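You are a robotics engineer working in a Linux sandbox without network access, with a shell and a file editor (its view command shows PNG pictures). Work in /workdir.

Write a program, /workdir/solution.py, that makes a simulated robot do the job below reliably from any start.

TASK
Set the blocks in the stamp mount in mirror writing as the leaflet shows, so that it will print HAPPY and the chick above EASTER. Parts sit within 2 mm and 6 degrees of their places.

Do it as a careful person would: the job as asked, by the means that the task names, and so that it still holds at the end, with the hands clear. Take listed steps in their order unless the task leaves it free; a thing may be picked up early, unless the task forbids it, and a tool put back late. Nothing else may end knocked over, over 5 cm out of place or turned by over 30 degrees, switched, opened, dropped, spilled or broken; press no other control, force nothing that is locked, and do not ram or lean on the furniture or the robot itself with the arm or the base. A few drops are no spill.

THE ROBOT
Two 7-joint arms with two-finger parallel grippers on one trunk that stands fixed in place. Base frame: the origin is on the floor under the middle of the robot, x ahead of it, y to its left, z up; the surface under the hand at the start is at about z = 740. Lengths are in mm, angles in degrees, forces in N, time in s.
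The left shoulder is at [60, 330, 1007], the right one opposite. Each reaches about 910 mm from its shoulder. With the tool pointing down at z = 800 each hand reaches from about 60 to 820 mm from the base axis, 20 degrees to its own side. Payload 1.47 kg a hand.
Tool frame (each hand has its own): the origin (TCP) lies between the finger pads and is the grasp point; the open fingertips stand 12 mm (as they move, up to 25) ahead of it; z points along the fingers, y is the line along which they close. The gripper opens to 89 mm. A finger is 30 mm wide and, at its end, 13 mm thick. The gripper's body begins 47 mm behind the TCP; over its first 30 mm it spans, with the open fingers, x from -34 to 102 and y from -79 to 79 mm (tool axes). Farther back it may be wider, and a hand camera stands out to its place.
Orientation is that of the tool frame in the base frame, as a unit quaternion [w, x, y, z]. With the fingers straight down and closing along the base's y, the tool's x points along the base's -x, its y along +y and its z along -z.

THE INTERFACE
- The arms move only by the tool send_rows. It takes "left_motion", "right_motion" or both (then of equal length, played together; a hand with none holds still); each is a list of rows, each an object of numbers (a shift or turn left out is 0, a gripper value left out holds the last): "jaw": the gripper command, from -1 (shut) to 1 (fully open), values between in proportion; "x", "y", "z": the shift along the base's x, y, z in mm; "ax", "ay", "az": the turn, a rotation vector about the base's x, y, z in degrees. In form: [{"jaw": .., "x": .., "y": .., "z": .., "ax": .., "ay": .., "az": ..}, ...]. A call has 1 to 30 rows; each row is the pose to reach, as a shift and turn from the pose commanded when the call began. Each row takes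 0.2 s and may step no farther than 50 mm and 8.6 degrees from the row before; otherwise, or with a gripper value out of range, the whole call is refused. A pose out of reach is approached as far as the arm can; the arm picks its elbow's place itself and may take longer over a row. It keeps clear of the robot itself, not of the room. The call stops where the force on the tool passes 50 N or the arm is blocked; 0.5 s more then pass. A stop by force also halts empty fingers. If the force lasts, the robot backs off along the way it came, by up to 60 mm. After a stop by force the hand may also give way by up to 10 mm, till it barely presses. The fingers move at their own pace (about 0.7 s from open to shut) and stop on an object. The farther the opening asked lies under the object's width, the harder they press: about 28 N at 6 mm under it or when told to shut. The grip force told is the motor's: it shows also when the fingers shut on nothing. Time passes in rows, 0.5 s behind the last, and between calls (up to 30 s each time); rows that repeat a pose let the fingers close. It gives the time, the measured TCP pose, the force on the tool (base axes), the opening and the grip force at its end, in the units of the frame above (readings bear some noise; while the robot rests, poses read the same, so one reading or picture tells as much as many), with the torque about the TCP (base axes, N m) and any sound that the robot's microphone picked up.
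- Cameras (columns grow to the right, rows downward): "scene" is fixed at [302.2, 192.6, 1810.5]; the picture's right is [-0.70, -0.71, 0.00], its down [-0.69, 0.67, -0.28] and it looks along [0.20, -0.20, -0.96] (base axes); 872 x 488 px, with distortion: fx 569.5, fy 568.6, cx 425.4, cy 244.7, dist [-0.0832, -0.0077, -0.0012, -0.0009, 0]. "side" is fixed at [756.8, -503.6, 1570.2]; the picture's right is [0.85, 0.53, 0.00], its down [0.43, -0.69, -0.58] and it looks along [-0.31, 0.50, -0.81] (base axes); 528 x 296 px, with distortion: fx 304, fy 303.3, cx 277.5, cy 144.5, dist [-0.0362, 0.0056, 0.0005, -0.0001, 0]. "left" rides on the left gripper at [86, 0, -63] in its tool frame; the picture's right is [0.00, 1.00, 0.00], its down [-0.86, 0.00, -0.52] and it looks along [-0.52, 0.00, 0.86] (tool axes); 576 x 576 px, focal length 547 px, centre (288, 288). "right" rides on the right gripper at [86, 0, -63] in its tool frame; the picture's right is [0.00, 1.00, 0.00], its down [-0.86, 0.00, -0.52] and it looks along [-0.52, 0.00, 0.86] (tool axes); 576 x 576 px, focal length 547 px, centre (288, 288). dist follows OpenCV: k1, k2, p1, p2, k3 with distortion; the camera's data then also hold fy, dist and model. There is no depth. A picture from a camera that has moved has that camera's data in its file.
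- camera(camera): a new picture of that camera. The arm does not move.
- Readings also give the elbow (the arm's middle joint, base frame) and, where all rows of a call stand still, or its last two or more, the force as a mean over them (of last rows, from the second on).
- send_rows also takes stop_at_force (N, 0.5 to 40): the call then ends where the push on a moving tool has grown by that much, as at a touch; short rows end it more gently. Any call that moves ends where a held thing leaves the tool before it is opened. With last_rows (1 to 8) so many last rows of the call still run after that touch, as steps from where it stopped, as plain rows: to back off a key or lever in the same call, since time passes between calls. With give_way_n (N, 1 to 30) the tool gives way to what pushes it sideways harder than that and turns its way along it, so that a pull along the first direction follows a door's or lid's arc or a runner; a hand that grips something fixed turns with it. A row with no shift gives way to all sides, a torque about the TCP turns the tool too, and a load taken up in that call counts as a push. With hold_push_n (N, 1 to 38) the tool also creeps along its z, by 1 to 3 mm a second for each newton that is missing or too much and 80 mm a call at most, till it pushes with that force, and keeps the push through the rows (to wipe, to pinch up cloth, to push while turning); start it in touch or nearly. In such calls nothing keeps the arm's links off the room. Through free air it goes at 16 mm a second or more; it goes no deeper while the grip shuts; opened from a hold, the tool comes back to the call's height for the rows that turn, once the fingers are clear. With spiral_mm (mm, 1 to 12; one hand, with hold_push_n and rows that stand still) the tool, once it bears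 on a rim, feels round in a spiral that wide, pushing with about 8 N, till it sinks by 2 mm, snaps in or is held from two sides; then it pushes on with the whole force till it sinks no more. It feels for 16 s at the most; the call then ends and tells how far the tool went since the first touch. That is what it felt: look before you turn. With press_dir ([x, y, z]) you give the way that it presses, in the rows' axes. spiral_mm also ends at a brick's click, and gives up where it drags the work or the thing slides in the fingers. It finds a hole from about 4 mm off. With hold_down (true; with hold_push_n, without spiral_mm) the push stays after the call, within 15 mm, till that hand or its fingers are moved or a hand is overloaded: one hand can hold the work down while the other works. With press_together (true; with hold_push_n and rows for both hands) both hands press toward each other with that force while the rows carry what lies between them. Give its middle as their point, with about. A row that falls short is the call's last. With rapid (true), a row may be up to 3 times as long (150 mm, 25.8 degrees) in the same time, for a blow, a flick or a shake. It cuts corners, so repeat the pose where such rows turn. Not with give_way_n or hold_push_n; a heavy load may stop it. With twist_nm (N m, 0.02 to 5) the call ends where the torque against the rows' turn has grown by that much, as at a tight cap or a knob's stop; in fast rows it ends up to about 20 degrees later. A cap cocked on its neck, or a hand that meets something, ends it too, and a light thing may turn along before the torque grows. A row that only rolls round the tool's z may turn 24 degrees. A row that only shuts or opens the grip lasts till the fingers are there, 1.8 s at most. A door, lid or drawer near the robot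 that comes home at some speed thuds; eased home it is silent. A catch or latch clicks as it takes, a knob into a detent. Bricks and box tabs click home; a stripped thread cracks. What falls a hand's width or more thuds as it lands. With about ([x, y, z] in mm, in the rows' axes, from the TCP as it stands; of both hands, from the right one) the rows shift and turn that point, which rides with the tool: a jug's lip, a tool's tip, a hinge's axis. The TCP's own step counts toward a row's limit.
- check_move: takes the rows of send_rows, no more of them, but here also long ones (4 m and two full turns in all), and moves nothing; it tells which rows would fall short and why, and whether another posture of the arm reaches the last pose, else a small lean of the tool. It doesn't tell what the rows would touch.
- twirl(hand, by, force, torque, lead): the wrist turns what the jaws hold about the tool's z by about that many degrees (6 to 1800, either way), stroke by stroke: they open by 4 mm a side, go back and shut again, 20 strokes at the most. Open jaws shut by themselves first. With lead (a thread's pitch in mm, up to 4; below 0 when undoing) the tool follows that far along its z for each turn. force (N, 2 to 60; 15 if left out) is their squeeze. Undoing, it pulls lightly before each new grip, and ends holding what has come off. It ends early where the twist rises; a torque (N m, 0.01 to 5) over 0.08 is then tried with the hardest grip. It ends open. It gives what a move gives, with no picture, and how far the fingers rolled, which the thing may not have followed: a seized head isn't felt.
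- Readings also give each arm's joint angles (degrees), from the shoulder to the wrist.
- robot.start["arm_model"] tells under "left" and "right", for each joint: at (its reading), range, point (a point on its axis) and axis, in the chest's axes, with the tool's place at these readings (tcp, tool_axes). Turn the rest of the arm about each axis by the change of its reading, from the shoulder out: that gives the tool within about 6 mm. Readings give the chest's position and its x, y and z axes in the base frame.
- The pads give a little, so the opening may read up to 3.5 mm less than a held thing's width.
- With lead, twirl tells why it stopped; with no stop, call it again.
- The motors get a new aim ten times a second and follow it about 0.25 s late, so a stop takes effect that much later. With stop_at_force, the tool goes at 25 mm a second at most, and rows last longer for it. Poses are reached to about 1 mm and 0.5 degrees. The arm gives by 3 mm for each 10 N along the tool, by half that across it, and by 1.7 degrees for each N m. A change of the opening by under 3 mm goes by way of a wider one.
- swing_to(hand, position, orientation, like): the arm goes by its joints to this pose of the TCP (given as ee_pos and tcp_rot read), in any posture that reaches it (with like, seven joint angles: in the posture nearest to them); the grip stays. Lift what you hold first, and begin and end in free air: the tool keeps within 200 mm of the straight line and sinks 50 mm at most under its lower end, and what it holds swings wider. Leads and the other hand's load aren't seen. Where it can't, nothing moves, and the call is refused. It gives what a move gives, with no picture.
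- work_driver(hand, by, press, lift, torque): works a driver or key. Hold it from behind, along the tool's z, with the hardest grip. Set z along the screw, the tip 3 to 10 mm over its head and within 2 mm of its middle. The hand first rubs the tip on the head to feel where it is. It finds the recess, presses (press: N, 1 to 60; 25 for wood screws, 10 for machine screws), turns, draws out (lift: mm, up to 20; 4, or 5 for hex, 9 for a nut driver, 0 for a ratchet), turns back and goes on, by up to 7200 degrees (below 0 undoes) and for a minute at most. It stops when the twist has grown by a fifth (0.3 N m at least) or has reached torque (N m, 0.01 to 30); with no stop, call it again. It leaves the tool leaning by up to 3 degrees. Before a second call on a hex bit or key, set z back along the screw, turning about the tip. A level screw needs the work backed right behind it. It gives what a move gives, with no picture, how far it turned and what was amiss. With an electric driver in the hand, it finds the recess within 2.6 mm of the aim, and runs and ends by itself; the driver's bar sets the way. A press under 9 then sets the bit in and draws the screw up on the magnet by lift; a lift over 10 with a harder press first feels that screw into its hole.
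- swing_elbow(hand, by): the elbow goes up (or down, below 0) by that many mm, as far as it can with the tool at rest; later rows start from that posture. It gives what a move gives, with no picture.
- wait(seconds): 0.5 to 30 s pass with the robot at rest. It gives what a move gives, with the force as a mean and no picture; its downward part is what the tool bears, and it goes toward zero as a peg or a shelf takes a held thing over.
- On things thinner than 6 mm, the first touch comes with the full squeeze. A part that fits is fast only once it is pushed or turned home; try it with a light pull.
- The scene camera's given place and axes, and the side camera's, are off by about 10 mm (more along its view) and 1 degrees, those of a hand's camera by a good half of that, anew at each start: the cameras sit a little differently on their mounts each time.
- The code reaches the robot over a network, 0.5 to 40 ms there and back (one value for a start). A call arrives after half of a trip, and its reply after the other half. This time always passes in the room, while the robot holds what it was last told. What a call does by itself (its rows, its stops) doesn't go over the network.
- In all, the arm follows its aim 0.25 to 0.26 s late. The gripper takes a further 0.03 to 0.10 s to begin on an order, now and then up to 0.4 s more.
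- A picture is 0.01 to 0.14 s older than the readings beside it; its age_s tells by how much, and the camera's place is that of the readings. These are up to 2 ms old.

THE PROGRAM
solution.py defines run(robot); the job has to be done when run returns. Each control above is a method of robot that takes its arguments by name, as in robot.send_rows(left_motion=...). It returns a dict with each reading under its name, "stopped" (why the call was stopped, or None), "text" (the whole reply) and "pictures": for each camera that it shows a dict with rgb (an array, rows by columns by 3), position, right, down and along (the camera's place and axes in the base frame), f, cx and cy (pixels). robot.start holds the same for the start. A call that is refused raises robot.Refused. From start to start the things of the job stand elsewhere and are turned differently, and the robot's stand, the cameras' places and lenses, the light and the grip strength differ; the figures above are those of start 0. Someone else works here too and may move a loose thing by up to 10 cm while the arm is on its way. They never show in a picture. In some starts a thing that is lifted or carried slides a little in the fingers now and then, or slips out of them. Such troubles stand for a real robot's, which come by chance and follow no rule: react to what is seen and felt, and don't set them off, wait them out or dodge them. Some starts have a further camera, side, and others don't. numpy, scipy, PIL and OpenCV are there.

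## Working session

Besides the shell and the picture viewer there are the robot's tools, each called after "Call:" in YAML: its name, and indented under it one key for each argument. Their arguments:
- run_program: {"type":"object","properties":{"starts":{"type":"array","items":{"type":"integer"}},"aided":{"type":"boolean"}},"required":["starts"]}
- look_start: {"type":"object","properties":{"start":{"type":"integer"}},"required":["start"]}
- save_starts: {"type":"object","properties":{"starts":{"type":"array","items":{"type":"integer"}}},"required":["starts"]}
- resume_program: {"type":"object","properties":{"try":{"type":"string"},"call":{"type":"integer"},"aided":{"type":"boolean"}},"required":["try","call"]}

Start 0 reads:
t: 0.0
left_ee_pos: [408.6, 217.1, 1055.0]
left_tcp_rot: [0.0, 0.0, 1.0, 0.0]
left_ft_force: [0.5, -0.2, -0.7]
left_torque: [0.01, 0.03, 0.01]
left_finger_gap: 88.9
left_gripper_force: 0.0
left_joint angles: [37.3, -22.9, -15.9, 124.0, -6.2, 78.2, -156.1]
left_elbow: [15.8, 382.5, 1297.5]
right_ee_pos: [441.3, -139.4, 1058.4]
right_tcp_rot: [0.0, 0.0, 1.0, 0.0]
right_ft_force: [0.3, 0.0, 0.4]
right_torque: [0.02, -0.02, 0.02]
right_finger_gap: 88.7
right_gripper_force: 0.0
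right_joint angles: [83.4, -17.0, -49.4, 112.6, -13.1, 78.9, -142.2]
right_elbow: [96.3, -386.9, 1295.9]
chest position: [-0.2, -0.3, 1006.9]
chest axes: [[1.0, 0.0004, 0.0], [-0.0004, 1.0, 0.0], [0.0, 0.0, 1.0]]
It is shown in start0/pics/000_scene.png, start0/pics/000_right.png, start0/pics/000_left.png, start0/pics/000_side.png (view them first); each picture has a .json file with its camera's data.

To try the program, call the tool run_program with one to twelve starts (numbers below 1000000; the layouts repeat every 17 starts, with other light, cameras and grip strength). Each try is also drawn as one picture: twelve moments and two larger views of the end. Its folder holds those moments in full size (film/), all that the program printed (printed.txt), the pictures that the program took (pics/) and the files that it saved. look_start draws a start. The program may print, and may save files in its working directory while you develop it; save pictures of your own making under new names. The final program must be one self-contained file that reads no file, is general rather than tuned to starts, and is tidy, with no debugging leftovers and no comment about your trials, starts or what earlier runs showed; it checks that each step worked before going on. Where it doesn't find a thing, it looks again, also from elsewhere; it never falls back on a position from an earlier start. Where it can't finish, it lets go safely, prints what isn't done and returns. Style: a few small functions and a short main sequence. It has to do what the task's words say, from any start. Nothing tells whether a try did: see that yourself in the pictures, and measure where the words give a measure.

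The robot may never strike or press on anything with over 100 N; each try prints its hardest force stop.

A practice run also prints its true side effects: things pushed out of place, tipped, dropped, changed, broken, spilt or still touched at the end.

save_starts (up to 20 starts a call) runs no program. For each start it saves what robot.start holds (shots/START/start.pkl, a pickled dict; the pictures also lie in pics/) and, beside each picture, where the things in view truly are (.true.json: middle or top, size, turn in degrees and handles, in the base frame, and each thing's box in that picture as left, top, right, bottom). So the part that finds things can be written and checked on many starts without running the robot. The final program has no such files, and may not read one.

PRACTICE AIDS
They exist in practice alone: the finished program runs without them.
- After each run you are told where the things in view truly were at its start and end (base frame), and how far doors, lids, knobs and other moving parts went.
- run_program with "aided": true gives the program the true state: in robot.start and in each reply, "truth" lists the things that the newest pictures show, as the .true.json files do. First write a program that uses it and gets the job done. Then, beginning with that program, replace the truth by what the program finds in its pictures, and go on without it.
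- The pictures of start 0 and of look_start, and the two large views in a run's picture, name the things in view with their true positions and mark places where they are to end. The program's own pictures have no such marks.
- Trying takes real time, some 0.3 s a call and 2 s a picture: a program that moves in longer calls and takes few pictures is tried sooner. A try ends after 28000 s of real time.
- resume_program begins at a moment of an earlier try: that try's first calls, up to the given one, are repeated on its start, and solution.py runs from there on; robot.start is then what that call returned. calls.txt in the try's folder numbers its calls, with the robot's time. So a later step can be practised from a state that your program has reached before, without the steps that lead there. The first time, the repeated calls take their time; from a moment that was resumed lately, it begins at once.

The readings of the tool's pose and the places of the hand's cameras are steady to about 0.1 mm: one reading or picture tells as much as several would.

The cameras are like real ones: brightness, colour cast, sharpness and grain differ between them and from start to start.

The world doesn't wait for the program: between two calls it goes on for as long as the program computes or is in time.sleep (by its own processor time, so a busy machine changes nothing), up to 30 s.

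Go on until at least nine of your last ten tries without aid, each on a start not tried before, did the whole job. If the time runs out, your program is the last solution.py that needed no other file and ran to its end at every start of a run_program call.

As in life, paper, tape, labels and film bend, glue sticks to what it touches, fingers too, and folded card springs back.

```bash
cd /workdir; ls -laR . | head -50; cat start0/pics/*.json; nproc; python3 -V; pip list 2>/dev/null
```

```text
.:
total 16
drwxr-xr-x  4 agent agent 4096 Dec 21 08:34 .
drwxr-xr-x 22 root  root  4096 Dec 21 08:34 ..
drwxr-xr-x  2 agent agent 4096 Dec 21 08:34 pics
drwxr-xr-x  3 agent agent 4096 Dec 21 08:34 start0

./pics:
total 8
drwxr-xr-x 2 agent agent 4096 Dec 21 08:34 .
drwxr-xr-x 4 agent agent 4096 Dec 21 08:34 ..

./start0:
total 12
drwxr-xr-x 3 agent agent 4096 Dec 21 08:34 .
drwxr-xr-x 4 agent agent 4096 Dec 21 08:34 ..
drwxr-xr-x 2 agent agent 4096 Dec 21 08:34 pics

./start0/pics:
total 1560
drwxr-xr-x 2 agent agent   4096 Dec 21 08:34 .
drwxr-xr-x 3 agent agent   4096 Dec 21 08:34 ..
-rw-r--r-- 1 agent agent    189 Jan  1  1970 000_left.json
-rw-r--r-- 1 agent agent 374221 Jan  1  1970 000_left.png
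-rw-r--r-- 1 agent agent    195 Jan  1  1970 000_right.json
-rw-r--r-- 1 agent agent 396075 Jan  1  1970 000_right.png
-rw-r--r-- 1 agent agent    275 Jan  1  1970 000_scene.json
-rw-r--r-- 1 agent agent 555857 Jan  1  1970 000_scene.png
-rw-r--r-- 1 agent agent    275 Jan  1  1970 000_side.json
-rw-r--r-- 1 agent agent 241468 Jan  1  1970 000_side.png
{"position": [323.0, 215.8, 1118.3], "right": [-0.001, 1.0, 0.0014], "down": [0.8557, 0.0, 0.5175], "along": [0.5175, 0.0017, -0.8557], "f": 547.1, "cx": 288.0, "cy": 288.0, "age_s": 0.046}{"position": [355.0, -139.7, 1121.9], "right": [-0.0004, 1.0, 0.0012], "down": [0.8557, -0.0003, 0.5175], "along": [0.5175, 0.0013, -0.8557], "f": 547.1, "cx": 288.0, "cy": 288.0, "age_s": 0.049}{"position": [302.2, 192.6, 1810.5], "right": [-0.6991, -0.715, 0.0], "down": [-0.6862, 0.6709, -0.2812], "along": [0.201, -0.1966, -0.9597], "f": 569.5, "cx": 425.4, "cy": 244.7, "fy": 568.6, "dist": [-0.0832, -0.0077, -0.0012, -0.0009, 0], "model": "radial", "age_s": 0.04}{"position": [756.8, -503.6, 1570.2], "right": [0.8483, 0.5296, 0.0], "down": [0.4299, -0.6885, -0.5841], "along": [-0.3093, 0.4954, -0.8117], "f": 304.0, "cx": 277.5, "cy": 144.5, "fy": 303.3, "dist": [-0.0362, 0.0056, 0.0005, -0.0001, 0], "model": "radial", "age_s": 0.023}2
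Python 3.13.15
```

View /workdir/start0/pics/000_scene.png

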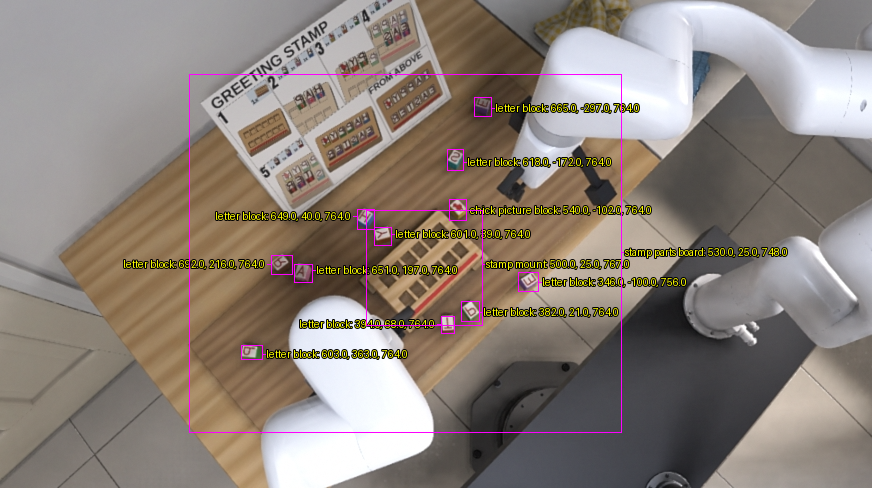

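View /workdir/start0/pics/000_right.png

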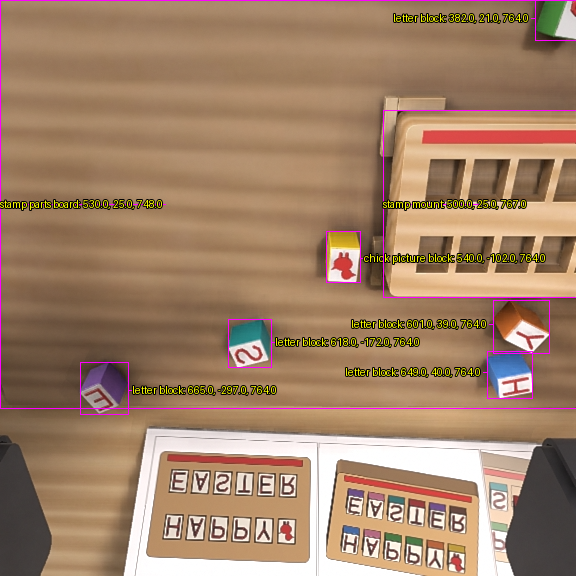

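View /workdir/start0/pics/000_left.png

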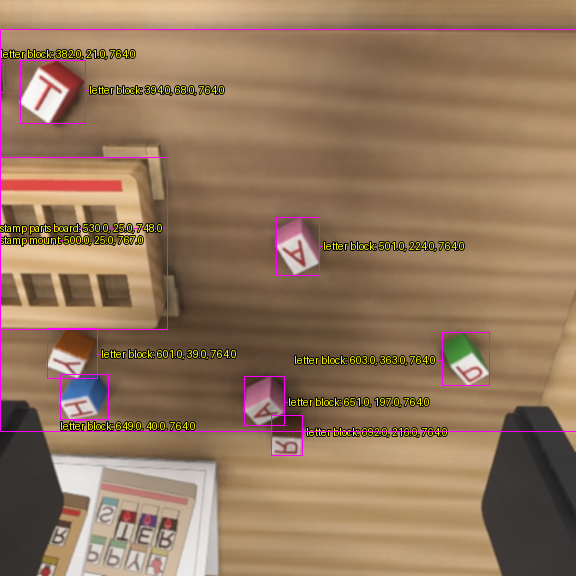

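View /workdir/start0/pics/000_side.png

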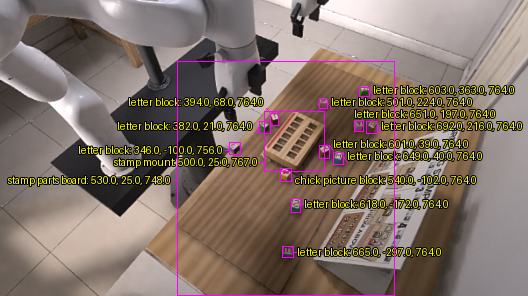

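Call:
save_starts:
  starts: [0,1,2,3,4,5,6,7,8,9,10,11,12,13,14,15,16]

```text
shots/0: start.pkl, pics/000_scene.true.json, pics/000_right.true.json, pics/000_left.true.json, pics/000_side.true.json
shots/1: start.pkl, pics/000_scene.true.json, pics/000_right.true.json, pics/000_left.true.json, pics/000_side.true.json
shots/2: start.pkl, pics/000_scene.true.json, pics/000_right.true.json, pics/000_left.true.json, pics/000_side.true.json
shots/3: start.pkl, pics/000_scene.true.json, pics/000_right.true.json, pics/000_left.true.json, pics/000_side.true.json
shots/4: start.pkl, pics/000_scene.true.json, pics/000_right.true.json, pics/000_left.true.json, pics/000_side.true.json
shots/5: start.pkl, pics/000_scene.true.json, pics/000_right.true.json, pics/000_left.true.json, pics/000_side.true.json
shots/6: start.pkl, pics/000_scene.true.json, pics/000_right.true.json, pics/000_left.true.json, pics/000_side.true.json
shots/7: start.pkl, pics/000_scene.true.json, pics/000_right.true.json, pics/000_left.true.json, pics/000_side.true.json
shots/8: start.pkl, pics/000_scene.true.json, pics/000_right.true.json, pics/000_left.true.json, pics/000_side.true.json
shots/9: start.pkl, pics/000_scene.true.json, pics/000_right.true.json, pics/000_left.true.json, pics/000_side.true.json
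shots/10: start.pkl, pics/000_scene.true.json, pics/000_right.true.json, pics/000_left.true.json, pics/000_side.true.json
shots/11: start.pkl, pics/000_scene.true.json, pics/000_right.true.json, pics/000_left.true.json, pics/000_side.true.json
shots/12: start.pkl, pics/000_scene.true.json, pics/000_right.true.json, pics/000_left.true.json, pics/000_side.true.json
shots/13: start.pkl, pics/000_scene.true.json, pics/000_right.true.json, pics/000_left.true.json, pics/000_side.true.json
shots/14: start.pkl, pics/000_scene.true.json, pics/000_right.true.json, pics/000_left.true.json, pics/000_side.true.json
shots/15: start.pkl, pics/000_scene.true.json, pics/000_right.true.json, pics/000_left.true.json, pics/000_side.true.json
shots/16: start.pkl, pics/000_scene.true.json, pics/000_right.true.json, pics/000_left.true.json, pics/000_side.true.json
```

```bash
cd /workdir; mkdir -p dev v; cat > dev/sum.py <<'E'
import json,glob,pickle
for s in range(17):
    th={}
    for f in glob.glob(f'shots/{s}/pics/*.true.json'):
        for t in json.load(open(f))['things']:
            th[(t['name'],tuple(t['centre']))]=t
    d=pickle.load(open(f'shots/{s}/start.pkl','rb'))
    print('== start',s,list(d['pictures']),d['left_ee_pos'],d['right_ee_pos'],d['chest position'],d['left_tcp_rot'], d['pictures']['left']['f'],d['pictures']['right']['f'])
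    for t in th.values():
        print('  ',t['name'],t['centre'],t['size'],t['yaw'],t['tilt'],t['foot_top_z'],{k:v for k,v in t.items() if k not in('name','centre','size','yaw','tilt','foot_top_z','box')})
E
python3 dev/sum.py
```

```text
== start 0 ['scene', 'right', 'left', 'side'] [408.6, 217.1, 1055.0] [441.3, -139.4, 1058.4] [-0.2, -0.3, 1006.9] [0.0, 0.0, 1.0, 0.0] 547.1 547.1
   letter block [649.0, 40.0, 764.0] [21.0, 27.0, 31.0] 15.0 0 [748.0, 779.0] {}
   letter block [651.0, 197.0, 764.0] [21.0, 27.0, 32.0] -146.0 0 [748.0, 780.0] {}
   letter block [382.0, 21.0, 764.0] [21.0, 27.0, 32.0] 82.0 0 [748.0, 780.0] {}
   letter block [603.0, 363.0, 764.0] [21.0, 27.0, 32.0] -49.0 0 [748.0, 780.0] {}
   letter block [601.0, 39.0, 764.0] [21.0, 27.0, 32.0] -28.0 0 [748.0, 780.0] {}
   chick picture block [540.0, -102.0, 764.0] [21.0, 27.0, 31.0] -92.0 0 [748.0, 779.0] {}
   letter block [346.0, -100.0, 756.0] [21.0, 27.0, 31.0] 169.0 0 [740.0, 771.0] {}
   letter block [501.0, 224.0, 764.0] [21.0, 27.0, 32.0] -60.0 0 [748.0, 780.0] {}
   letter block [618.0, -172.0, 764.0] [21.0, 27.0, 32.0] 17.0 0 [748.0, 780.0] {}
   letter block [394.0, 68.0, 764.0] [21.0, 27.0, 31.0] 51.0 0 [748.0, 779.0] {}
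   letter block [665.0, -297.0, 764.0] [21.0, 27.0, 31.0] 117.0 0 [748.0, 779.0] {}
   letter block [692.0, 216.0, 764.0] [21.0, 27.0, 32.0] -4.0 0 [748.0, 780.0] {}
   stamp mount [500.0, 25.0, 767.0] [190.0, 120.0, 38.0] -90.0 0 [748.0, 786.0] {}
   stamp parts board [530.0, 25.0, 748.0] [840.0, 340.0, 16.0] -90.0 0 [740.0, 756.0] {}
== start 1 ['scene', 'right', 'left', 'side'] [441.7, 375.9, 1054.1] [381.1, -90.4, 1087.9] [-0.0, -0.1, 1007.1] [0.001, 0.0, 1.0, 0.0] 547.1 547.1
   letter block [598.0, -83.0, 764.0] [21.0, 27.0, 31.0] -63.0 0 [748.0, 779.0] {}
   letter block [414.0, 387.0, 764.0] [21.0, 27.0, 32.0] -168.0 0 [748.0, 780.0] {}
   letter block [403.0, 0.0, 764.0] [21.0, 27.0, 32.0] 166.0 0 [748.0, 780.0] {}
   letter block [634.0, 157.0, 764.0] [21.0, 27.0, 32.0] -21.0 0 [748.0, 780.0] {}
   letter block [593.0, -23.0, 764.0] [21.0, 27.0, 32.0] 12.0 0 [748.0, 780.0] {}
   chick picture block [616.0, 26.0, 764.0] [21.0, 27.0, 31.0] -166.0 0 [748.0, 779.0] {}
   letter block [368.0, 80.0, 764.0] [21.0, 27.0, 31.0] 12.0 0 [748.0, 779.0] {}
   letter block [471.0, 345.0, 764.0] [21.0, 27.0, 32.0] 86.0 0 [748.0, 780.0] {}
   letter block [409.0, -82.0, 764.0] [21.0, 27.0, 32.0] -95.0 0 [748.0, 780.0] {}
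   letter block [550.0, 330.0, 764.0] [21.0, 27.0, 31.0] -76.0 0 [748.0, 779.0] {}
   letter block [463.0, -117.0, 764.0] [21.0, 27.0, 31.0] -137.0 0 [748.0, 779.0] {}
   letter block [438.0, 296.0, 764.0] [21.0, 27.0, 32.0] 109.0 0 [748.0, 780.0] {}
   stamp mount [500.0, 75.0, 767.0] [190.0, 120.0, 38.0] -90.0 0 [748.0, 786.0] {}
   stamp parts board [530.0, 75.0, 748.0] [840.0, 340.0, 16.0] -90.0 0 [740.0, 756.0] {}
== start 2 ['scene', 'right', 'left', 'side'] [386.2, 65.3, 1101.7] [408.6, -217.2, 1066.3] [0.1, -0.1, 1007.0] [0.0, 0.0, 1.0, 0.0] 547.1 547.1
   letter block [358.0, -166.0, 764.0] [21.0, 27.0, 31.0] 2.0 0 [748.0, 779.0] {}
   letter block [564.0, 218.0, 764.0] [21.0, 27.0, 32.0] -7.0 0 [748.0, 780.0] {}
   letter block [519.0, -365.0, 764.0] [21.0, 27.0, 32.0] -59.0 0 [748.0, 780.0] {}
   letter block [631.0, 37.0, 764.0] [21.0, 27.0, 32.0] 168.0 0 [748.0, 780.0] {}
   letter block [542.0, -104.0, 764.0] [21.0, 27.0, 32.0] 128.0 0 [748.0, 780.0] {}
   chick picture block [502.0, 262.0, 764.0] [21.0, 27.0, 31.0] 66.0 0 [748.0, 779.0] {}
   letter block [552.0, -281.0, 764.0] [21.0, 27.0, 31.0] -90.0 0 [748.0, 779.0] {}
   letter block [421.0, 63.0, 764.0] [21.0, 27.0, 32.0] -88.0 0 [748.0, 780.0] {}
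   letter block [328.0, -368.0, 764.0] [21.0, 27.0, 32.0] 9.0 0 [748.0, 780.0] {}
   letter block [470.0, 73.0, 764.0] [21.0, 27.0, 31.0] -100.0 0 [748.0, 779.0] {}
   letter block [601.0, -342.0, 764.0] [21.0, 27.0, 31.0] -70.0 0 [748.0, 779.0] {}
   letter block [610.0, -93.0, 764.0] [21.0, 27.0, 32.0] -82.0 0 [748.0, 780.0] {}
   stamp mount [450.0, -75.0, 767.0] [190.0, 120.0, 38.0] -90.0 0 [748.0, 786.0] {}
   stamp parts board [480.0, -75.0, 748.0] [840.0, 340.0, 16.0] -90.0 0 [740.0, 756.0] {}
== start 3 ['scene', 'right', 'left', 'side'] [355.7, 295.8, 1098.7] [390.3, -31.4, 1077.6] [0.1, 0.0, 1007.1] [0.0, -0.001, 1.0, 0.0] 547.1 547.1
   letter block [572.0, 137.0, 764.0] [21.0, 27.0, 31.0] -127.0 0 [748.0, 779.0] {}
   letter block [351.0, 300.0, 764.0] [21.0, 27.0, 32.0] -171.0 0 [748.0, 780.0] {}
   letter block [454.0, -206.0, 764.0] [21.0, 27.0, 32.0] -74.0 0 [748.0, 780.0] {}
   letter block [554.0, 360.0, 764.0] [21.0, 27.0, 32.0] 73.0 0 [748.0, 780.0] {}
   letter block [264.0, 62.0, 764.0] [21.0, 27.0, 32.0] 129.0 0 [748.0, 780.0] {}
   chick picture block [361.0, 397.0, 764.0] [21.0, 27.0, 31.0] -1.0 0 [748.0, 779.0] {}
   letter block [379.0, -226.0, 764.0] [21.0, 27.0, 31.0] -175.0 0 [748.0, 779.0] {}
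   letter block [291.0, 241.0, 764.0] [21.0, 27.0, 32.0] -44.0 0 [748.0, 780.0] {}
   letter block [261.0, -57.0, 764.0] [21.0, 27.0, 32.0] -50.0 0 [748.0, 780.0] {}
   letter block [473.0, 410.0, 764.0] [21.0, 27.0, 31.0] -105.0 0 [748.0, 779.0] {}
   letter block [249.0, -1.0, 760.0] [21.0, 27.0, 31.0] -133.0 23 [739.0, 781.0] {}
   letter block [243.0, 353.0, 756.0] [21.0, 27.0, 32.0] -180.0 0 [740.0, 772.0] {}
   stamp mount [400.0, 75.0, 767.0] [190.0, 120.0, 38.0] -90.0 0 [748.0, 786.0] {}
   stamp parts board [430.0, 75.0, 748.0] [840.0, 340.0, 16.0] -90.0 0 [740.0, 756.0] {}
== start 4 ['scene', 'right', 'left', 'side'] [457.6, 70.7, 999.7] [450.8, -425.3, 1107.1] [0.1, -0.3, 1007.0] [0.0, 0.0, 1.0, 0.0] 547.1 547.1
   letter block [457.0, -362.0, 764.0] [21.0, 27.0, 31.0] 24.0 0 [748.0, 779.0] {}
   letter block [561.0, 67.0, 764.0] [21.0, 27.0, 32.0] -26.0 0 [748.0, 780.0] {}
   letter block [533.0, -34.0, 764.0] [21.0, 27.0, 32.0] 53.0 0 [748.0, 780.0] {}
   letter block [271.0, 239.0, 764.0] [21.0, 27.0, 32.0] -124.0 0 [748.0, 780.0] {}
   letter block [278.0, -268.0, 764.0] [21.0, 27.0, 32.0] -128.0 0 [748.0, 780.0] {}
   chick picture block [472.0, 297.0, 764.0] [21.0, 27.0, 31.0] -18.0 0 [748.0, 779.0] {}
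   letter block [507.0, -344.0, 764.0] [21.0, 27.0, 31.0] -7.0 0 [748.0, 779.0] {}
   letter block [351.0, 178.0, 764.0] [21.0, 27.0, 32.0] -36.0 0 [748.0, 780.0] {}
   letter block [516.0, -204.0, 764.0] [21.0, 27.0, 32.0] -79.0 0 [748.0, 780.0] {}
   letter block [505.0, -92.0, 764.0] [21.0, 27.0, 31.0] 145.0 0 [748.0, 779.0] {}
   letter block [573.0, -106.0, 764.0] [21.0, 27.0, 31.0] 46.0 0 [748.0, 779.0] {}
   letter block [374.0, 300.0, 764.0] [21.0, 27.0, 32.0] -41.0 0 [748.0, 780.0] {}
   stamp mount [400.0, -25.0, 767.0] [190.0, 120.0, 38.0] -90.0 0 [748.0, 786.0] {}
   stamp parts board [430.0, -25.0, 748.0] [840.0, 340.0, 16.0] -90.0 0 [740.0, 756.0] {}
   stamp leaflet [756.0, -127.0, 873.0] [420.0, 193.0, 265.0] -93.0 0 [740.0, 1005.0] {}
== start 5 ['scene', 'right', 'left', 'side'] [384.7, 74.1, 1060.5] [480.8, -366.6, 1068.0] [-0.0, 0.1, 1007.1] [0.0, 0.0, 1.0, 0.0] 547.1 547.1
   letter block [471.0, -326.0, 764.0] [21.0, 27.0, 31.0] -87.0 0 [748.0, 779.0] {}
   letter block [583.0, 89.0, 764.0] [21.0, 27.0, 32.0] -6.0 0 [748.0, 780.0] {}
   letter block [575.0, -81.0, 764.0] [21.0, 27.0, 32.0] 79.0 0 [748.0, 780.0] {}
   letter block [269.0, -11.0, 764.0] [21.0, 27.0, 32.0] -178.0 0 [748.0, 780.0] {}
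   letter block [480.0, -285.0, 764.0] [21.0, 27.0, 32.0] -22.0 0 [748.0, 780.0] {}
   chick picture block [566.0, -167.0, 764.0] [21.0, 27.0, 31.0] 51.0 0 [748.0, 779.0] {}
   letter block [541.0, -337.0, 764.0] [21.0, 27.0, 31.0] 123.0 0 [748.0, 779.0] {}
   letter block [369.0, 108.0, 764.0] [21.0, 27.0, 32.0] 120.0 0 [748.0, 780.0] {}
   letter block [585.0, -260.0, 764.0] [21.0, 27.0, 32.0] -165.0 0 [748.0, 780.0] {}
   letter block [440.0, 320.0, 764.0] [21.0, 27.0, 31.0] 3.0 0 [748.0, 779.0] {}
   letter block [508.0, -134.0, 764.0] [21.0, 27.0, 31.0] 152.0 0 [748.0, 779.0] {}
   letter block [262.0, 303.0, 764.0] [21.0, 27.0, 32.0] 176.0 0 [748.0, 780.0] {}
   stamp mount [400.0, -25.0, 767.0] [190.0, 120.0, 38.0] -90.0 0 [748.0, 786.0] {}
   stamp parts board [430.0, -25.0, 748.0] [840.0, 340.0, 16.0] -90.0 0 [740.0, 756.0] {}
== start 6 ['scene', 'right', 'left', 'side'] [431.6, 166.8, 999.9] [410.1, -214.8, 1064.0] [-0.1, -0.0, 1006.9] [0.0, 0.0, 1.0, 0.0] 547.1 547.1
   letter block [536.0, -151.0, 764.0] [21.0, 27.0, 31.0] 37.0 0 [748.0, 779.0] {}
   letter block [534.0, 263.0, 764.0] [21.0, 27.0, 32.0] 91.0 0 [748.0, 780.0] {}
   letter block [532.0, -247.0, 764.0] [21.0, 27.0, 32.0] -134.0 0 [748.0, 780.0] {}
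   letter block [242.0, 110.0, 756.0] [21.0, 27.0, 32.0] 168.0 0 [740.0, 772.0] {}
   letter block [383.0, -200.0, 764.0] [21.0, 27.0, 32.0] -62.0 0 [748.0, 780.0] {}
   chick picture block [349.0, 77.0, 764.0] [21.0, 27.0, 31.0] 23.0 0 [748.0, 779.0] {}
   letter block [564.0, -29.0, 764.0] [21.0, 27.0, 31.0] -92.0 0 [748.0, 779.0] {}
   letter block [274.0, 57.0, 764.0] [21.0, 27.0, 32.0] -138.0 0 [748.0, 780.0] {}
   letter block [244.0, -78.0, 759.0] [21.0, 27.0, 32.0] 106.0 23 [740.0, 779.0] {}
   letter block [543.0, 43.0, 764.0] [21.0, 27.0, 31.0] 4.0 0 [748.0, 779.0] {}
   letter block [592.0, -170.0, 764.0] [21.0, 27.0, 31.0] -1.0 0 [748.0, 779.0] {}
   letter block [276.0, -178.0, 764.0] [21.0, 27.0, 32.0] -175.0 0 [748.0, 780.0] {}
   stamp mount [400.0, -75.0, 767.0] [190.0, 120.0, 38.0] -90.0 0 [748.0, 786.0] {}
   stamp parts board [430.0, -75.0, 748.0] [840.0, 340.0, 16.0] -90.0 0 [740.0, 756.0] {}
   stamp leaflet [744.0, -116.0, 873.0] [420.0, 193.0, 265.0] -93.0 0 [740.0, 1005.0] {}
== start 7 ['scene', 'right', 'left', 'side'] [352.8, 170.0, 1105.9] [416.4, -201.7, 1029.0] [-0.1, 0.0, 1007.1] [0.0, 0.0, 1.0, 0.0] 547.1 547.1
   letter block [549.0, -363.0, 764.0] [21.0, 27.0, 31.0] -167.0 0 [748.0, 779.0] {}
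   letter block [501.0, -137.0, 764.0] [21.0, 27.0, 32.0] 135.0 0 [748.0, 780.0] {}
   letter block [466.0, -223.0, 764.0] [21.0, 27.0, 32.0] 1.0 0 [748.0, 780.0] {}
   letter block [471.0, 269.0, 764.0] [21.0, 27.0, 32.0] 11.0 0 [748.0, 780.0] {}
   letter block [271.0, 54.0, 764.0] [21.0, 27.0, 32.0] -103.0 0 [748.0, 780.0] {}
   chick picture block [503.0, 3.0, 764.0] [21.0, 27.0, 31.0] -50.0 0 [748.0, 779.0] {}
   letter block [592.0, -11.0, 764.0] [21.0, 27.0, 31.0] -151.0 0 [748.0, 779.0] {}
   letter block [503.0, 214.0, 764.0] [21.0, 27.0, 32.0] 51.0 0 [748.0, 780.0] {}
   letter block [487.0, -308.0, 764.0] [21.0, 27.0, 32.0] 3.0 0 [748.0, 780.0] {}
   letter block [557.0, 126.0, 764.0] [21.0, 27.0, 31.0] 162.0 0 [748.0, 779.0] {}
   letter block [371.0, -354.0, 764.0] [21.0, 27.0, 31.0] 36.0 0 [748.0, 779.0] {}
   letter block [620.0, 80.0, 756.0] [21.0, 27.0, 32.0] 81.0 0 [740.0, 772.0] {}
   stamp mount [400.0, -75.0, 767.0] [190.0, 120.0, 38.0] -90.0 0 [748.0, 786.0] {}
   stamp parts board [430.0, -75.0, 748.0] [840.0, 340.0, 16.0] -90.0 0 [740.0, 756.0] {}
   stamp leaflet [752.0, -20.0, 873.0] [420.0, 193.0, 265.0] -88.0 0 [740.0, 1005.0] {}
== start 8 ['scene', 'right', 'left', 'side'] [432.3, 165.2, 998.2] [427.8, -176.7, 1055.5] [0.0, -0.1, 1006.8] [0.0, 0.0, 1.0, 0.0] 547.1 547.1
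   letter block [437.0, -292.0, 764.0] [21.0, 27.0, 31.0] 86.0 0 [748.0, 779.0] {}
   letter block [582.0, 325.0, 764.0] [21.0, 27.0, 32.0] -98.0 0 [748.0, 780.0] {}
   letter block [381.0, -255.0, 764.0] [21.0, 27.0, 32.0] -36.0 0 [748.0, 780.0] {}
   letter block [464.0, 374.0, 764.0] [21.0, 27.0, 32.0] 136.0 0 [748.0, 780.0] {}
   letter block [497.0, -172.0, 764.0] [21.0, 27.0, 32.0] -37.0 0 [748.0, 780.0] {}
   chick picture block [693.0, 73.0, 764.0] [21.0, 27.0, 31.0] -60.0 0 [748.0, 779.0] {}
   letter block [532.0, -301.0, 764.0] [21.0, 27.0, 31.0] -144.0 0 [748.0, 779.0] {}
   letter block [382.0, 169.0, 764.0] [21.0, 27.0, 32.0] -165.0 0 [748.0, 780.0] {}
   letter block [386.0, -88.0, 764.0] [21.0, 27.0, 32.0] -178.0 0 [748.0, 780.0] {}
   letter block [470.0, 176.0, 764.0] [21.0, 27.0, 31.0] -170.0 0 [748.0, 779.0] {}
   letter block [481.0, -109.0, 764.0] [21.0, 27.0, 31.0] -164.0 0 [748.0, 779.0] {}
   letter block [560.0, -143.0, 764.0] [21.0, 27.0, 32.0] -59.0 0 [748.0, 780.0] {}
   stamp mount [500.0, 25.0, 767.0] [190.0, 120.0, 38.0] -90.0 0 [748.0, 786.0] {}
   stamp parts board [530.0, 25.0, 748.0] [840.0, 340.0, 16.0] -90.0 0 [740.0, 756.0] {}
== start 9 ['scene', 'right', 'left', 'side'] [370.8, 125.2, 1077.0] [498.5, -270.0, 1023.2] [-0.1, 0.0, 1007.1] [0.0, 0.0, 1.0, 0.0] 547.1 547.1
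   letter block [406.0, -118.0, 764.0] [21.0, 27.0, 31.0] 94.0 0 [748.0, 779.0] {}
   letter block [406.0, 154.0, 764.0] [21.0, 27.0, 32.0] -149.0 0 [748.0, 780.0] {}
   letter block [639.0, -189.0, 764.0] [21.0, 27.0, 32.0] 154.0 0 [748.0, 780.0] {}
   letter block [370.0, 81.0, 764.0] [21.0, 27.0, 32.0] 32.0 0 [748.0, 780.0] {}
   letter block [545.0, -347.0, 764.0] [21.0, 27.0, 32.0] 155.0 0 [748.0, 780.0] {}
   chick picture block [591.0, -32.0, 764.0] [21.0, 27.0, 31.0] 69.0 0 [748.0, 779.0] {}
   letter block [640.0, -149.0, 764.0] [21.0, 27.0, 31.0] 89.0 0 [748.0, 779.0] {}
   letter block [502.0, 104.0, 764.0] [21.0, 27.0, 32.0] 48.0 0 [748.0, 780.0] {}
   letter block [485.0, -318.0, 764.0] [21.0, 27.0, 32.0] -112.0 0 [748.0, 780.0] {}
   letter block [671.0, 124.0, 764.0] [21.0, 27.0, 31.0] 0.0 0 [748.0, 779.0] {}
   letter block [463.0, -367.0, 764.0] [21.0, 27.0, 31.0] 113.0 0 [748.0, 779.0] {}
   letter block [403.0, 278.0, 764.0] [21.0, 27.0, 32.0] -179.0 0 [748.0, 780.0] {}
   stamp mount [500.0, -25.0, 767.0] [190.0, 120.0, 38.0] -90.0 0 [748.0, 786.0] {}
   stamp parts board [530.0, -25.0, 748.0] [840.0, 340.0, 16.0] -90.0 0 [740.0, 756.0] {}
   stamp leaflet [816.0, -140.0, 873.0] [420.0, 193.0, 265.0] -90.0 0 [740.0, 1005.0] {}
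== start 10 ['scene', 'right', 'left', 'side'] [485.2, 123.0, 1014.7] [362.4, -148.2, 1104.1] [0.0, 0.0, 1007.2] [0.0, 0.0, 1.0, 0.0] 547.1 547.1
   letter block [368.0, 19.0, 764.0] [21.0, 27.0, 31.0] 16.0 0 [748.0, 779.0] {}
   letter block [392.0, 103.0, 764.0] [21.0, 27.0, 32.0] -130.0 0 [748.0, 780.0] {}
   letter block [591.0, -331.0, 764.0] [21.0, 27.0, 32.0] -1.0 0 [748.0, 780.0] {}
   letter block [626.0, 41.0, 764.0] [21.0, 27.0, 32.0] -120.0 0 [748.0, 780.0] {}
   letter block [383.0, -311.0, 764.0] [21.0, 27.0, 32.0] -156.0 0 [748.0, 780.0] {}
   chick picture block [393.0, -51.0, 764.0] [21.0, 27.0, 31.0] 11.0 0 [748.0, 779.0] {}
   letter block [516.0, -424.0, 764.0] [21.0, 27.0, 31.0] 141.0 0 [748.0, 779.0] {}
   letter block [427.0, 228.0, 764.0] [21.0, 27.0, 32.0] 162.0 0 [748.0, 780.0] {}
   letter block [688.0, -307.0, 764.0] [21.0, 27.0, 32.0] -29.0 0 [748.0, 780.0] {}
   letter block [367.0, 247.0, 764.0] [21.0, 27.0, 31.0] -40.0 0 [748.0, 779.0] {}
   letter block [531.0, -205.0, 764.0] [21.0, 27.0, 31.0] -63.0 0 [748.0, 779.0] {}
   letter block [507.0, 259.0, 764.0] [21.0, 27.0, 32.0] -57.0 0 [748.0, 780.0] {}
   stamp mount [500.0, -75.0, 767.0] [190.0, 120.0, 38.0] -90.0 0 [748.0, 786.0] {}
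   stamp parts board [530.0, -75.0, 748.0] [840.0, 340.0, 16.0] -90.0 0 [740.0, 756.0] {}
   stamp leaflet [869.0, -7.0, 873.0] [420.0, 193.0, 265.0] -93.0 0 [740.0, 1005.0] {}
== start 11 ['scene', 'right', 'left', 'side'] [365.3, 141.1, 1101.1] [424.4, -184.6, 1024.0] [0.1, 0.0, 1006.9] [0.0, 0.0, 1.0, 0.0] 547.1 547.1
   letter block [721.0, -300.0, 764.0] [21.0, 27.0, 31.0] -11.0 0 [748.0, 779.0] {}
   letter block [428.0, 283.0, 764.0] [21.0, 27.0, 32.0] 102.0 0 [748.0, 780.0] {}
   letter block [432.0, 1.0, 764.0] [21.0, 27.0, 32.0] -54.0 0 [748.0, 780.0] {}
   letter block [621.0, 287.0, 764.0] [21.0, 27.0, 32.0] 151.0 0 [748.0, 780.0] {}
   letter block [463.0, -127.0, 764.0] [21.0, 27.0, 32.0] 169.0 0 [748.0, 780.0] {}
   chick picture block [705.0, 303.0, 764.0] [21.0, 27.0, 31.0] 37.0 0 [748.0, 779.0] {}
   letter block [601.0, -297.0, 764.0] [21.0, 27.0, 31.0] -4.0 0 [748.0, 779.0] {}
   letter block [603.0, 142.0, 764.0] [21.0, 27.0, 32.0] 160.0 0 [748.0, 780.0] {}
   letter block [572.0, -232.0, 764.0] [21.0, 27.0, 32.0] -99.0 0 [748.0, 780.0] {}
   letter block [494.0, 152.0, 764.0] [21.0, 27.0, 31.0] 84.0 0 [748.0, 779.0] {}
   letter block [433.0, -285.0, 764.0] [21.0, 27.0, 31.0] -27.0 0 [748.0, 779.0] {}
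   letter block [418.0, 104.0, 764.0] [21.0, 27.0, 32.0] 113.0 0 [748.0, 780.0] {}
   stamp mount [550.0, -25.0, 767.0] [190.0, 120.0, 38.0] -90.0 0 [748.0, 786.0] {}
   stamp parts board [580.0, -25.0, 748.0] [840.0, 340.0, 16.0] -90.0 0 [740.0, 756.0] {}
== start 12 ['scene', 'right', 'left', 'side'] [415.2, 204.5, 1041.6] [382.6, -83.7, 1100.2] [-0.1, -0.0, 1007.1] [0.0, 0.0, 1.0, 0.0] 547.1 547.1
   letter block [598.0, 100.0, 764.0] [21.0, 27.0, 31.0] -121.0 0 [748.0, 779.0] {}
   letter block [660.0, 281.0, 764.0] [21.0, 27.0, 32.0] 145.0 0 [748.0, 780.0] {}
   letter block [716.0, -113.0, 764.0] [21.0, 27.0, 32.0] -60.0 0 [748.0, 780.0] {}
   letter block [554.0, 280.0, 764.0] [21.0, 27.0, 32.0] -179.0 0 [748.0, 780.0] {}
   letter block [704.0, -338.0, 764.0] [21.0, 27.0, 32.0] 42.0 0 [748.0, 780.0] {}
   chick picture block [609.0, 212.0, 764.0] [21.0, 27.0, 31.0] -19.0 0 [748.0, 779.0] {}
   letter block [522.0, -284.0, 764.0] [21.0, 27.0, 31.0] 118.0 0 [748.0, 779.0] {}
   letter block [532.0, -151.0, 764.0] [21.0, 27.0, 32.0] 71.0 0 [748.0, 780.0] {}
   letter block [661.0, -141.0, 764.0] [21.0, 27.0, 32.0] -45.0 0 [748.0, 780.0] {}
   letter block [465.0, 162.0, 764.0] [21.0, 27.0, 31.0] -71.0 0 [748.0, 779.0] {}
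   letter block [656.0, -219.0, 764.0] [21.0, 27.0, 31.0] 7.0 0 [748.0, 779.0] {}
   letter block [691.0, -3.0, 764.0] [21.0, 27.0, 32.0] -114.0 0 [748.0, 780.0] {}
   stamp mount [550.0, -25.0, 767.0] [190.0, 120.0, 38.0] -90.0 0 [748.0, 786.0] {}
   stamp parts board [580.0, -25.0, 748.0] [840.0, 340.0, 16.0] -90.0 0 [740.0, 756.0] {}
== start 13 ['scene', 'right', 'left', 'side'] [425.0, 323.4, 1016.4] [389.6, -40.8, 1092.3] [-0.1, -0.0, 1006.8] [0.0, 0.0, 1.0, 0.0] 547.1 547.1
   letter block [328.0, -6.0, 764.0] [21.0, 27.0, 31.0] 159.0 0 [748.0, 779.0] {}
   letter block [584.0, 376.0, 764.0] [21.0, 27.0, 32.0] -39.0 0 [748.0, 780.0] {}
   letter block [384.0, -51.0, 764.0] [21.0, 27.0, 32.0] -1.0 0 [748.0, 780.0] {}
   letter block [625.0, 285.0, 764.0] [21.0, 27.0, 32.0] -71.0 0 [748.0, 780.0] {}
   letter block [338.0, 250.0, 764.0] [21.0, 27.0, 32.0] 131.0 0 [748.0, 780.0] {}
   chick picture block [324.0, 99.0, 764.0] [21.0, 27.0, 31.0] -9.0 0 [748.0, 779.0] {}
   letter block [608.0, 124.0, 764.0] [21.0, 27.0, 31.0] -29.0 0 [748.0, 779.0] {}
   letter block [543.0, 131.0, 764.0] [21.0, 27.0, 32.0] 34.0 0 [748.0, 780.0] {}
   letter block [616.0, -62.0, 764.0] [21.0, 27.0, 32.0] -169.0 0 [748.0, 780.0] {}
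   letter block [325.0, 345.0, 764.0] [21.0, 27.0, 31.0] -80.0 0 [748.0, 779.0] {}
   letter block [542.0, -44.0, 764.0] [21.0, 27.0, 31.0] -60.0 0 [748.0, 779.0] {}
   letter block [539.0, 303.0, 764.0] [21.0, 27.0, 32.0] 77.0 0 [748.0, 780.0] {}
   stamp mount [450.0, 75.0, 767.0] [190.0, 120.0, 38.0] -90.0 0 [748.0, 786.0] {}
   stamp parts board [480.0, 75.0, 748.0] [840.0, 340.0, 16.0] -90.0 0 [740.0, 756.0] {}
== start 14 ['scene', 'right', 'left', 'side'] [515.4, 91.8, 1027.2] [432.4, -270.3, 1100.6] [-0.1, 0.1, 1007.1] [0.0, 0.0, 1.0, 0.0] 547.1 547.1
   letter block [620.0, -129.0, 764.0] [21.0, 27.0, 31.0] 87.0 0 [748.0, 779.0] {}
   letter block [586.0, 45.0, 764.0] [21.0, 27.0, 32.0] 107.0 0 [748.0, 780.0] {}
   letter block [366.0, -424.0, 764.0] [21.0, 27.0, 32.0] -156.0 0 [748.0, 780.0] {}
   letter block [572.0, 88.0, 764.0] [21.0, 27.0, 32.0] -119.0 0 [748.0, 780.0] {}
   letter block [361.0, -258.0, 764.0] [21.0, 27.0, 32.0] -97.0 0 [748.0, 780.0] {}
   chick picture block [398.0, -113.0, 764.0] [21.0, 27.0, 31.0] -115.0 0 [748.0, 779.0] {}
   letter block [671.0, -432.0, 764.0] [21.0, 27.0, 31.0] -155.0 0 [748.0, 779.0] {}
   letter block [414.0, 4.0, 764.0] [21.0, 27.0, 32.0] 40.0 0 [748.0, 780.0] {}
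   letter block [617.0, -434.0, 764.0] [21.0, 27.0, 32.0] 60.0 0 [748.0, 780.0] {}
   letter block [627.0, 92.0, 764.0] [21.0, 27.0, 31.0] -4.0 0 [748.0, 779.0] {}
   letter block [667.0, -346.0, 764.0] [21.0, 27.0, 31.0] 69.0 0 [748.0, 779.0] {}
   letter block [682.0, 126.0, 764.0] [21.0, 27.0, 32.0] 13.0 0 [748.0, 780.0] {}
   stamp mount [500.0, -125.0, 767.0] [190.0, 120.0, 38.0] -90.0 0 [748.0, 786.0] {}
   stamp parts board [530.0, -125.0, 748.0] [840.0, 340.0, 16.0] -90.0 0 [740.0, 756.0] {}
   stamp leaflet [862.0, -77.0, 873.0] [420.0, 193.0, 265.0] -103.0 0 [740.0, 1005.0] {}
== start 15 ['scene', 'right', 'left', 'side'] [473.7, 128.6, 1060.2] [379.6, -264.6, 1060.9] [-0.1, -0.0, 1007.0] [0.0, 0.0, 1.0, 0.0] 547.1 547.1
   letter block [579.0, -160.0, 764.0] [21.0, 27.0, 31.0] 97.0 0 [748.0, 779.0] {}
   letter block [472.0, 229.0, 764.0] [21.0, 27.0, 32.0] 172.0 0 [748.0, 780.0] {}
   letter block [340.0, -22.0, 764.0] [21.0, 27.0, 32.0] -95.0 0 [748.0, 780.0] {}
   letter block [333.0, 21.0, 764.0] [21.0, 27.0, 32.0] 115.0 0 [748.0, 780.0] {}
   letter block [532.0, -408.0, 764.0] [21.0, 27.0, 32.0] -99.0 0 [748.0, 780.0] {}
   chick picture block [600.0, -215.0, 764.0] [21.0, 27.0, 31.0] -2.0 0 [748.0, 779.0] {}
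   letter block [584.0, -366.0, 764.0] [21.0, 27.0, 31.0] -42.0 0 [748.0, 779.0] {}
   letter block [332.0, -112.0, 764.0] [21.0, 27.0, 32.0] 131.0 0 [748.0, 780.0] {}
   letter block [431.0, -392.0, 764.0] [21.0, 27.0, 32.0] -108.0 0 [748.0, 780.0] {}
   letter block [342.0, 202.0, 764.0] [21.0, 27.0, 31.0] 150.0 0 [748.0, 779.0] {}
   letter block [445.0, -281.0, 764.0] [21.0, 27.0, 31.0] -10.0 0 [748.0, 779.0] {}
   letter block [592.0, 152.0, 764.0] [21.0, 27.0, 32.0] 180.0 0 [748.0, 780.0] {}
   stamp mount [450.0, -75.0, 767.0] [190.0, 120.0, 38.0] -90.0 0 [748.0, 786.0] {}
   stamp parts board [480.0, -75.0, 748.0] [840.0, 340.0, 16.0] -90.0 0 [740.0, 756.0] {}
   stamp leaflet [827.0, -21.0, 873.0] [420.0, 193.0, 265.0] -92.0 0 [740.0, 1005.0] {}
== start 16 ['scene', 'right', 'left', 'side'] [381.3, 88.9, 1102.7] [395.4, -240.1, 1097.8] [0.2, -0.1, 1007.0] [0.0, 0.0, 1.0, 0.0] 547.1 547.1
   letter block [510.0, -395.0, 764.0] [21.0, 27.0, 31.0] 171.0 0 [748.0, 779.0] {}
   letter block [493.0, 222.0, 764.0] [21.0, 27.0, 32.0] -169.0 0 [748.0, 780.0] {}
   letter block [597.0, -395.0, 764.0] [21.0, 27.0, 32.0] -179.0 0 [748.0, 780.0] {}
   letter block [451.0, 92.0, 764.0] [21.0, 27.0, 32.0] 88.0 0 [748.0, 780.0] {}
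   letter block [477.0, -317.0, 764.0] [21.0, 27.0, 32.0] 123.0 0 [748.0, 780.0] {}
   chick picture block [641.0, -231.0, 764.0] [21.0, 27.0, 31.0] 74.0 0 [748.0, 779.0] {}
   letter block [717.0, -211.0, 764.0] [21.0, 27.0, 31.0] 89.0 0 [748.0, 779.0] {}
   letter block [686.0, -26.0, 764.0] [21.0, 27.0, 32.0] -138.0 0 [748.0, 780.0] {}
   letter block [452.0, -123.0, 764.0] [21.0, 27.0, 32.0] 128.0 0 [748.0, 780.0] {}
   letter block [724.0, -110.0, 764.0] [21.0, 27.0, 31.0] -68.0 0 [748.0, 779.0] {}
   letter block [664.0, -281.0, 764.0] [21.0, 27.0, 31.0] 14.0 0 [748.0, 779.0] {}
   letter block [660.0, 27.0, 764.0] [21.0, 27.0, 32.0] 69.0 0 [748.0, 780.0] {}
   stamp mount [550.0, -75.0, 767.0] [190.0, 120.0, 38.0] -90.0 0 [748.0, 786.0] {}
   stamp parts board [580.0, -75.0, 748.0] [840.0, 340.0, 16.0] -90.0 0 [740.0, 756.0] {}
```

```bash
cd /workdir; python3 -c "
import cv2,numpy as np
for k in range(3):
    ims=[]
    for s in range(k*6,min(17,k*6+6)):
        im=cv2.imread(f'shots/{s}/pics/000_scene.png'); cv2.putText(im,str(s),(10,30),0,1,(0,0,255),2); ims.append(im)
    while len(ims)<6: ims.append(ims[0]*0)
    cv2.imwrite(f'v/scenes{k}.png',np.vstack([np.hstack(ims[i:i+2]) for i in (0,2,4)]))
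im=cv2.imread('shots/0/pics/000_right.png')
cv2.imwrite('v/a.png',cv2.resize(im[410:,100:],None,fx=3,fy=3,interpolation=cv2.INTER_CUBIC))
im=cv2.imread('shots/0/pics/000_scene.png')
cv2.imwrite('v/b.png',cv2.resize(im[:340,190:560],None,fx=4,fy=4,interpolation=cv2.INTER_CUBIC))
"
```

```text
(no output)
```

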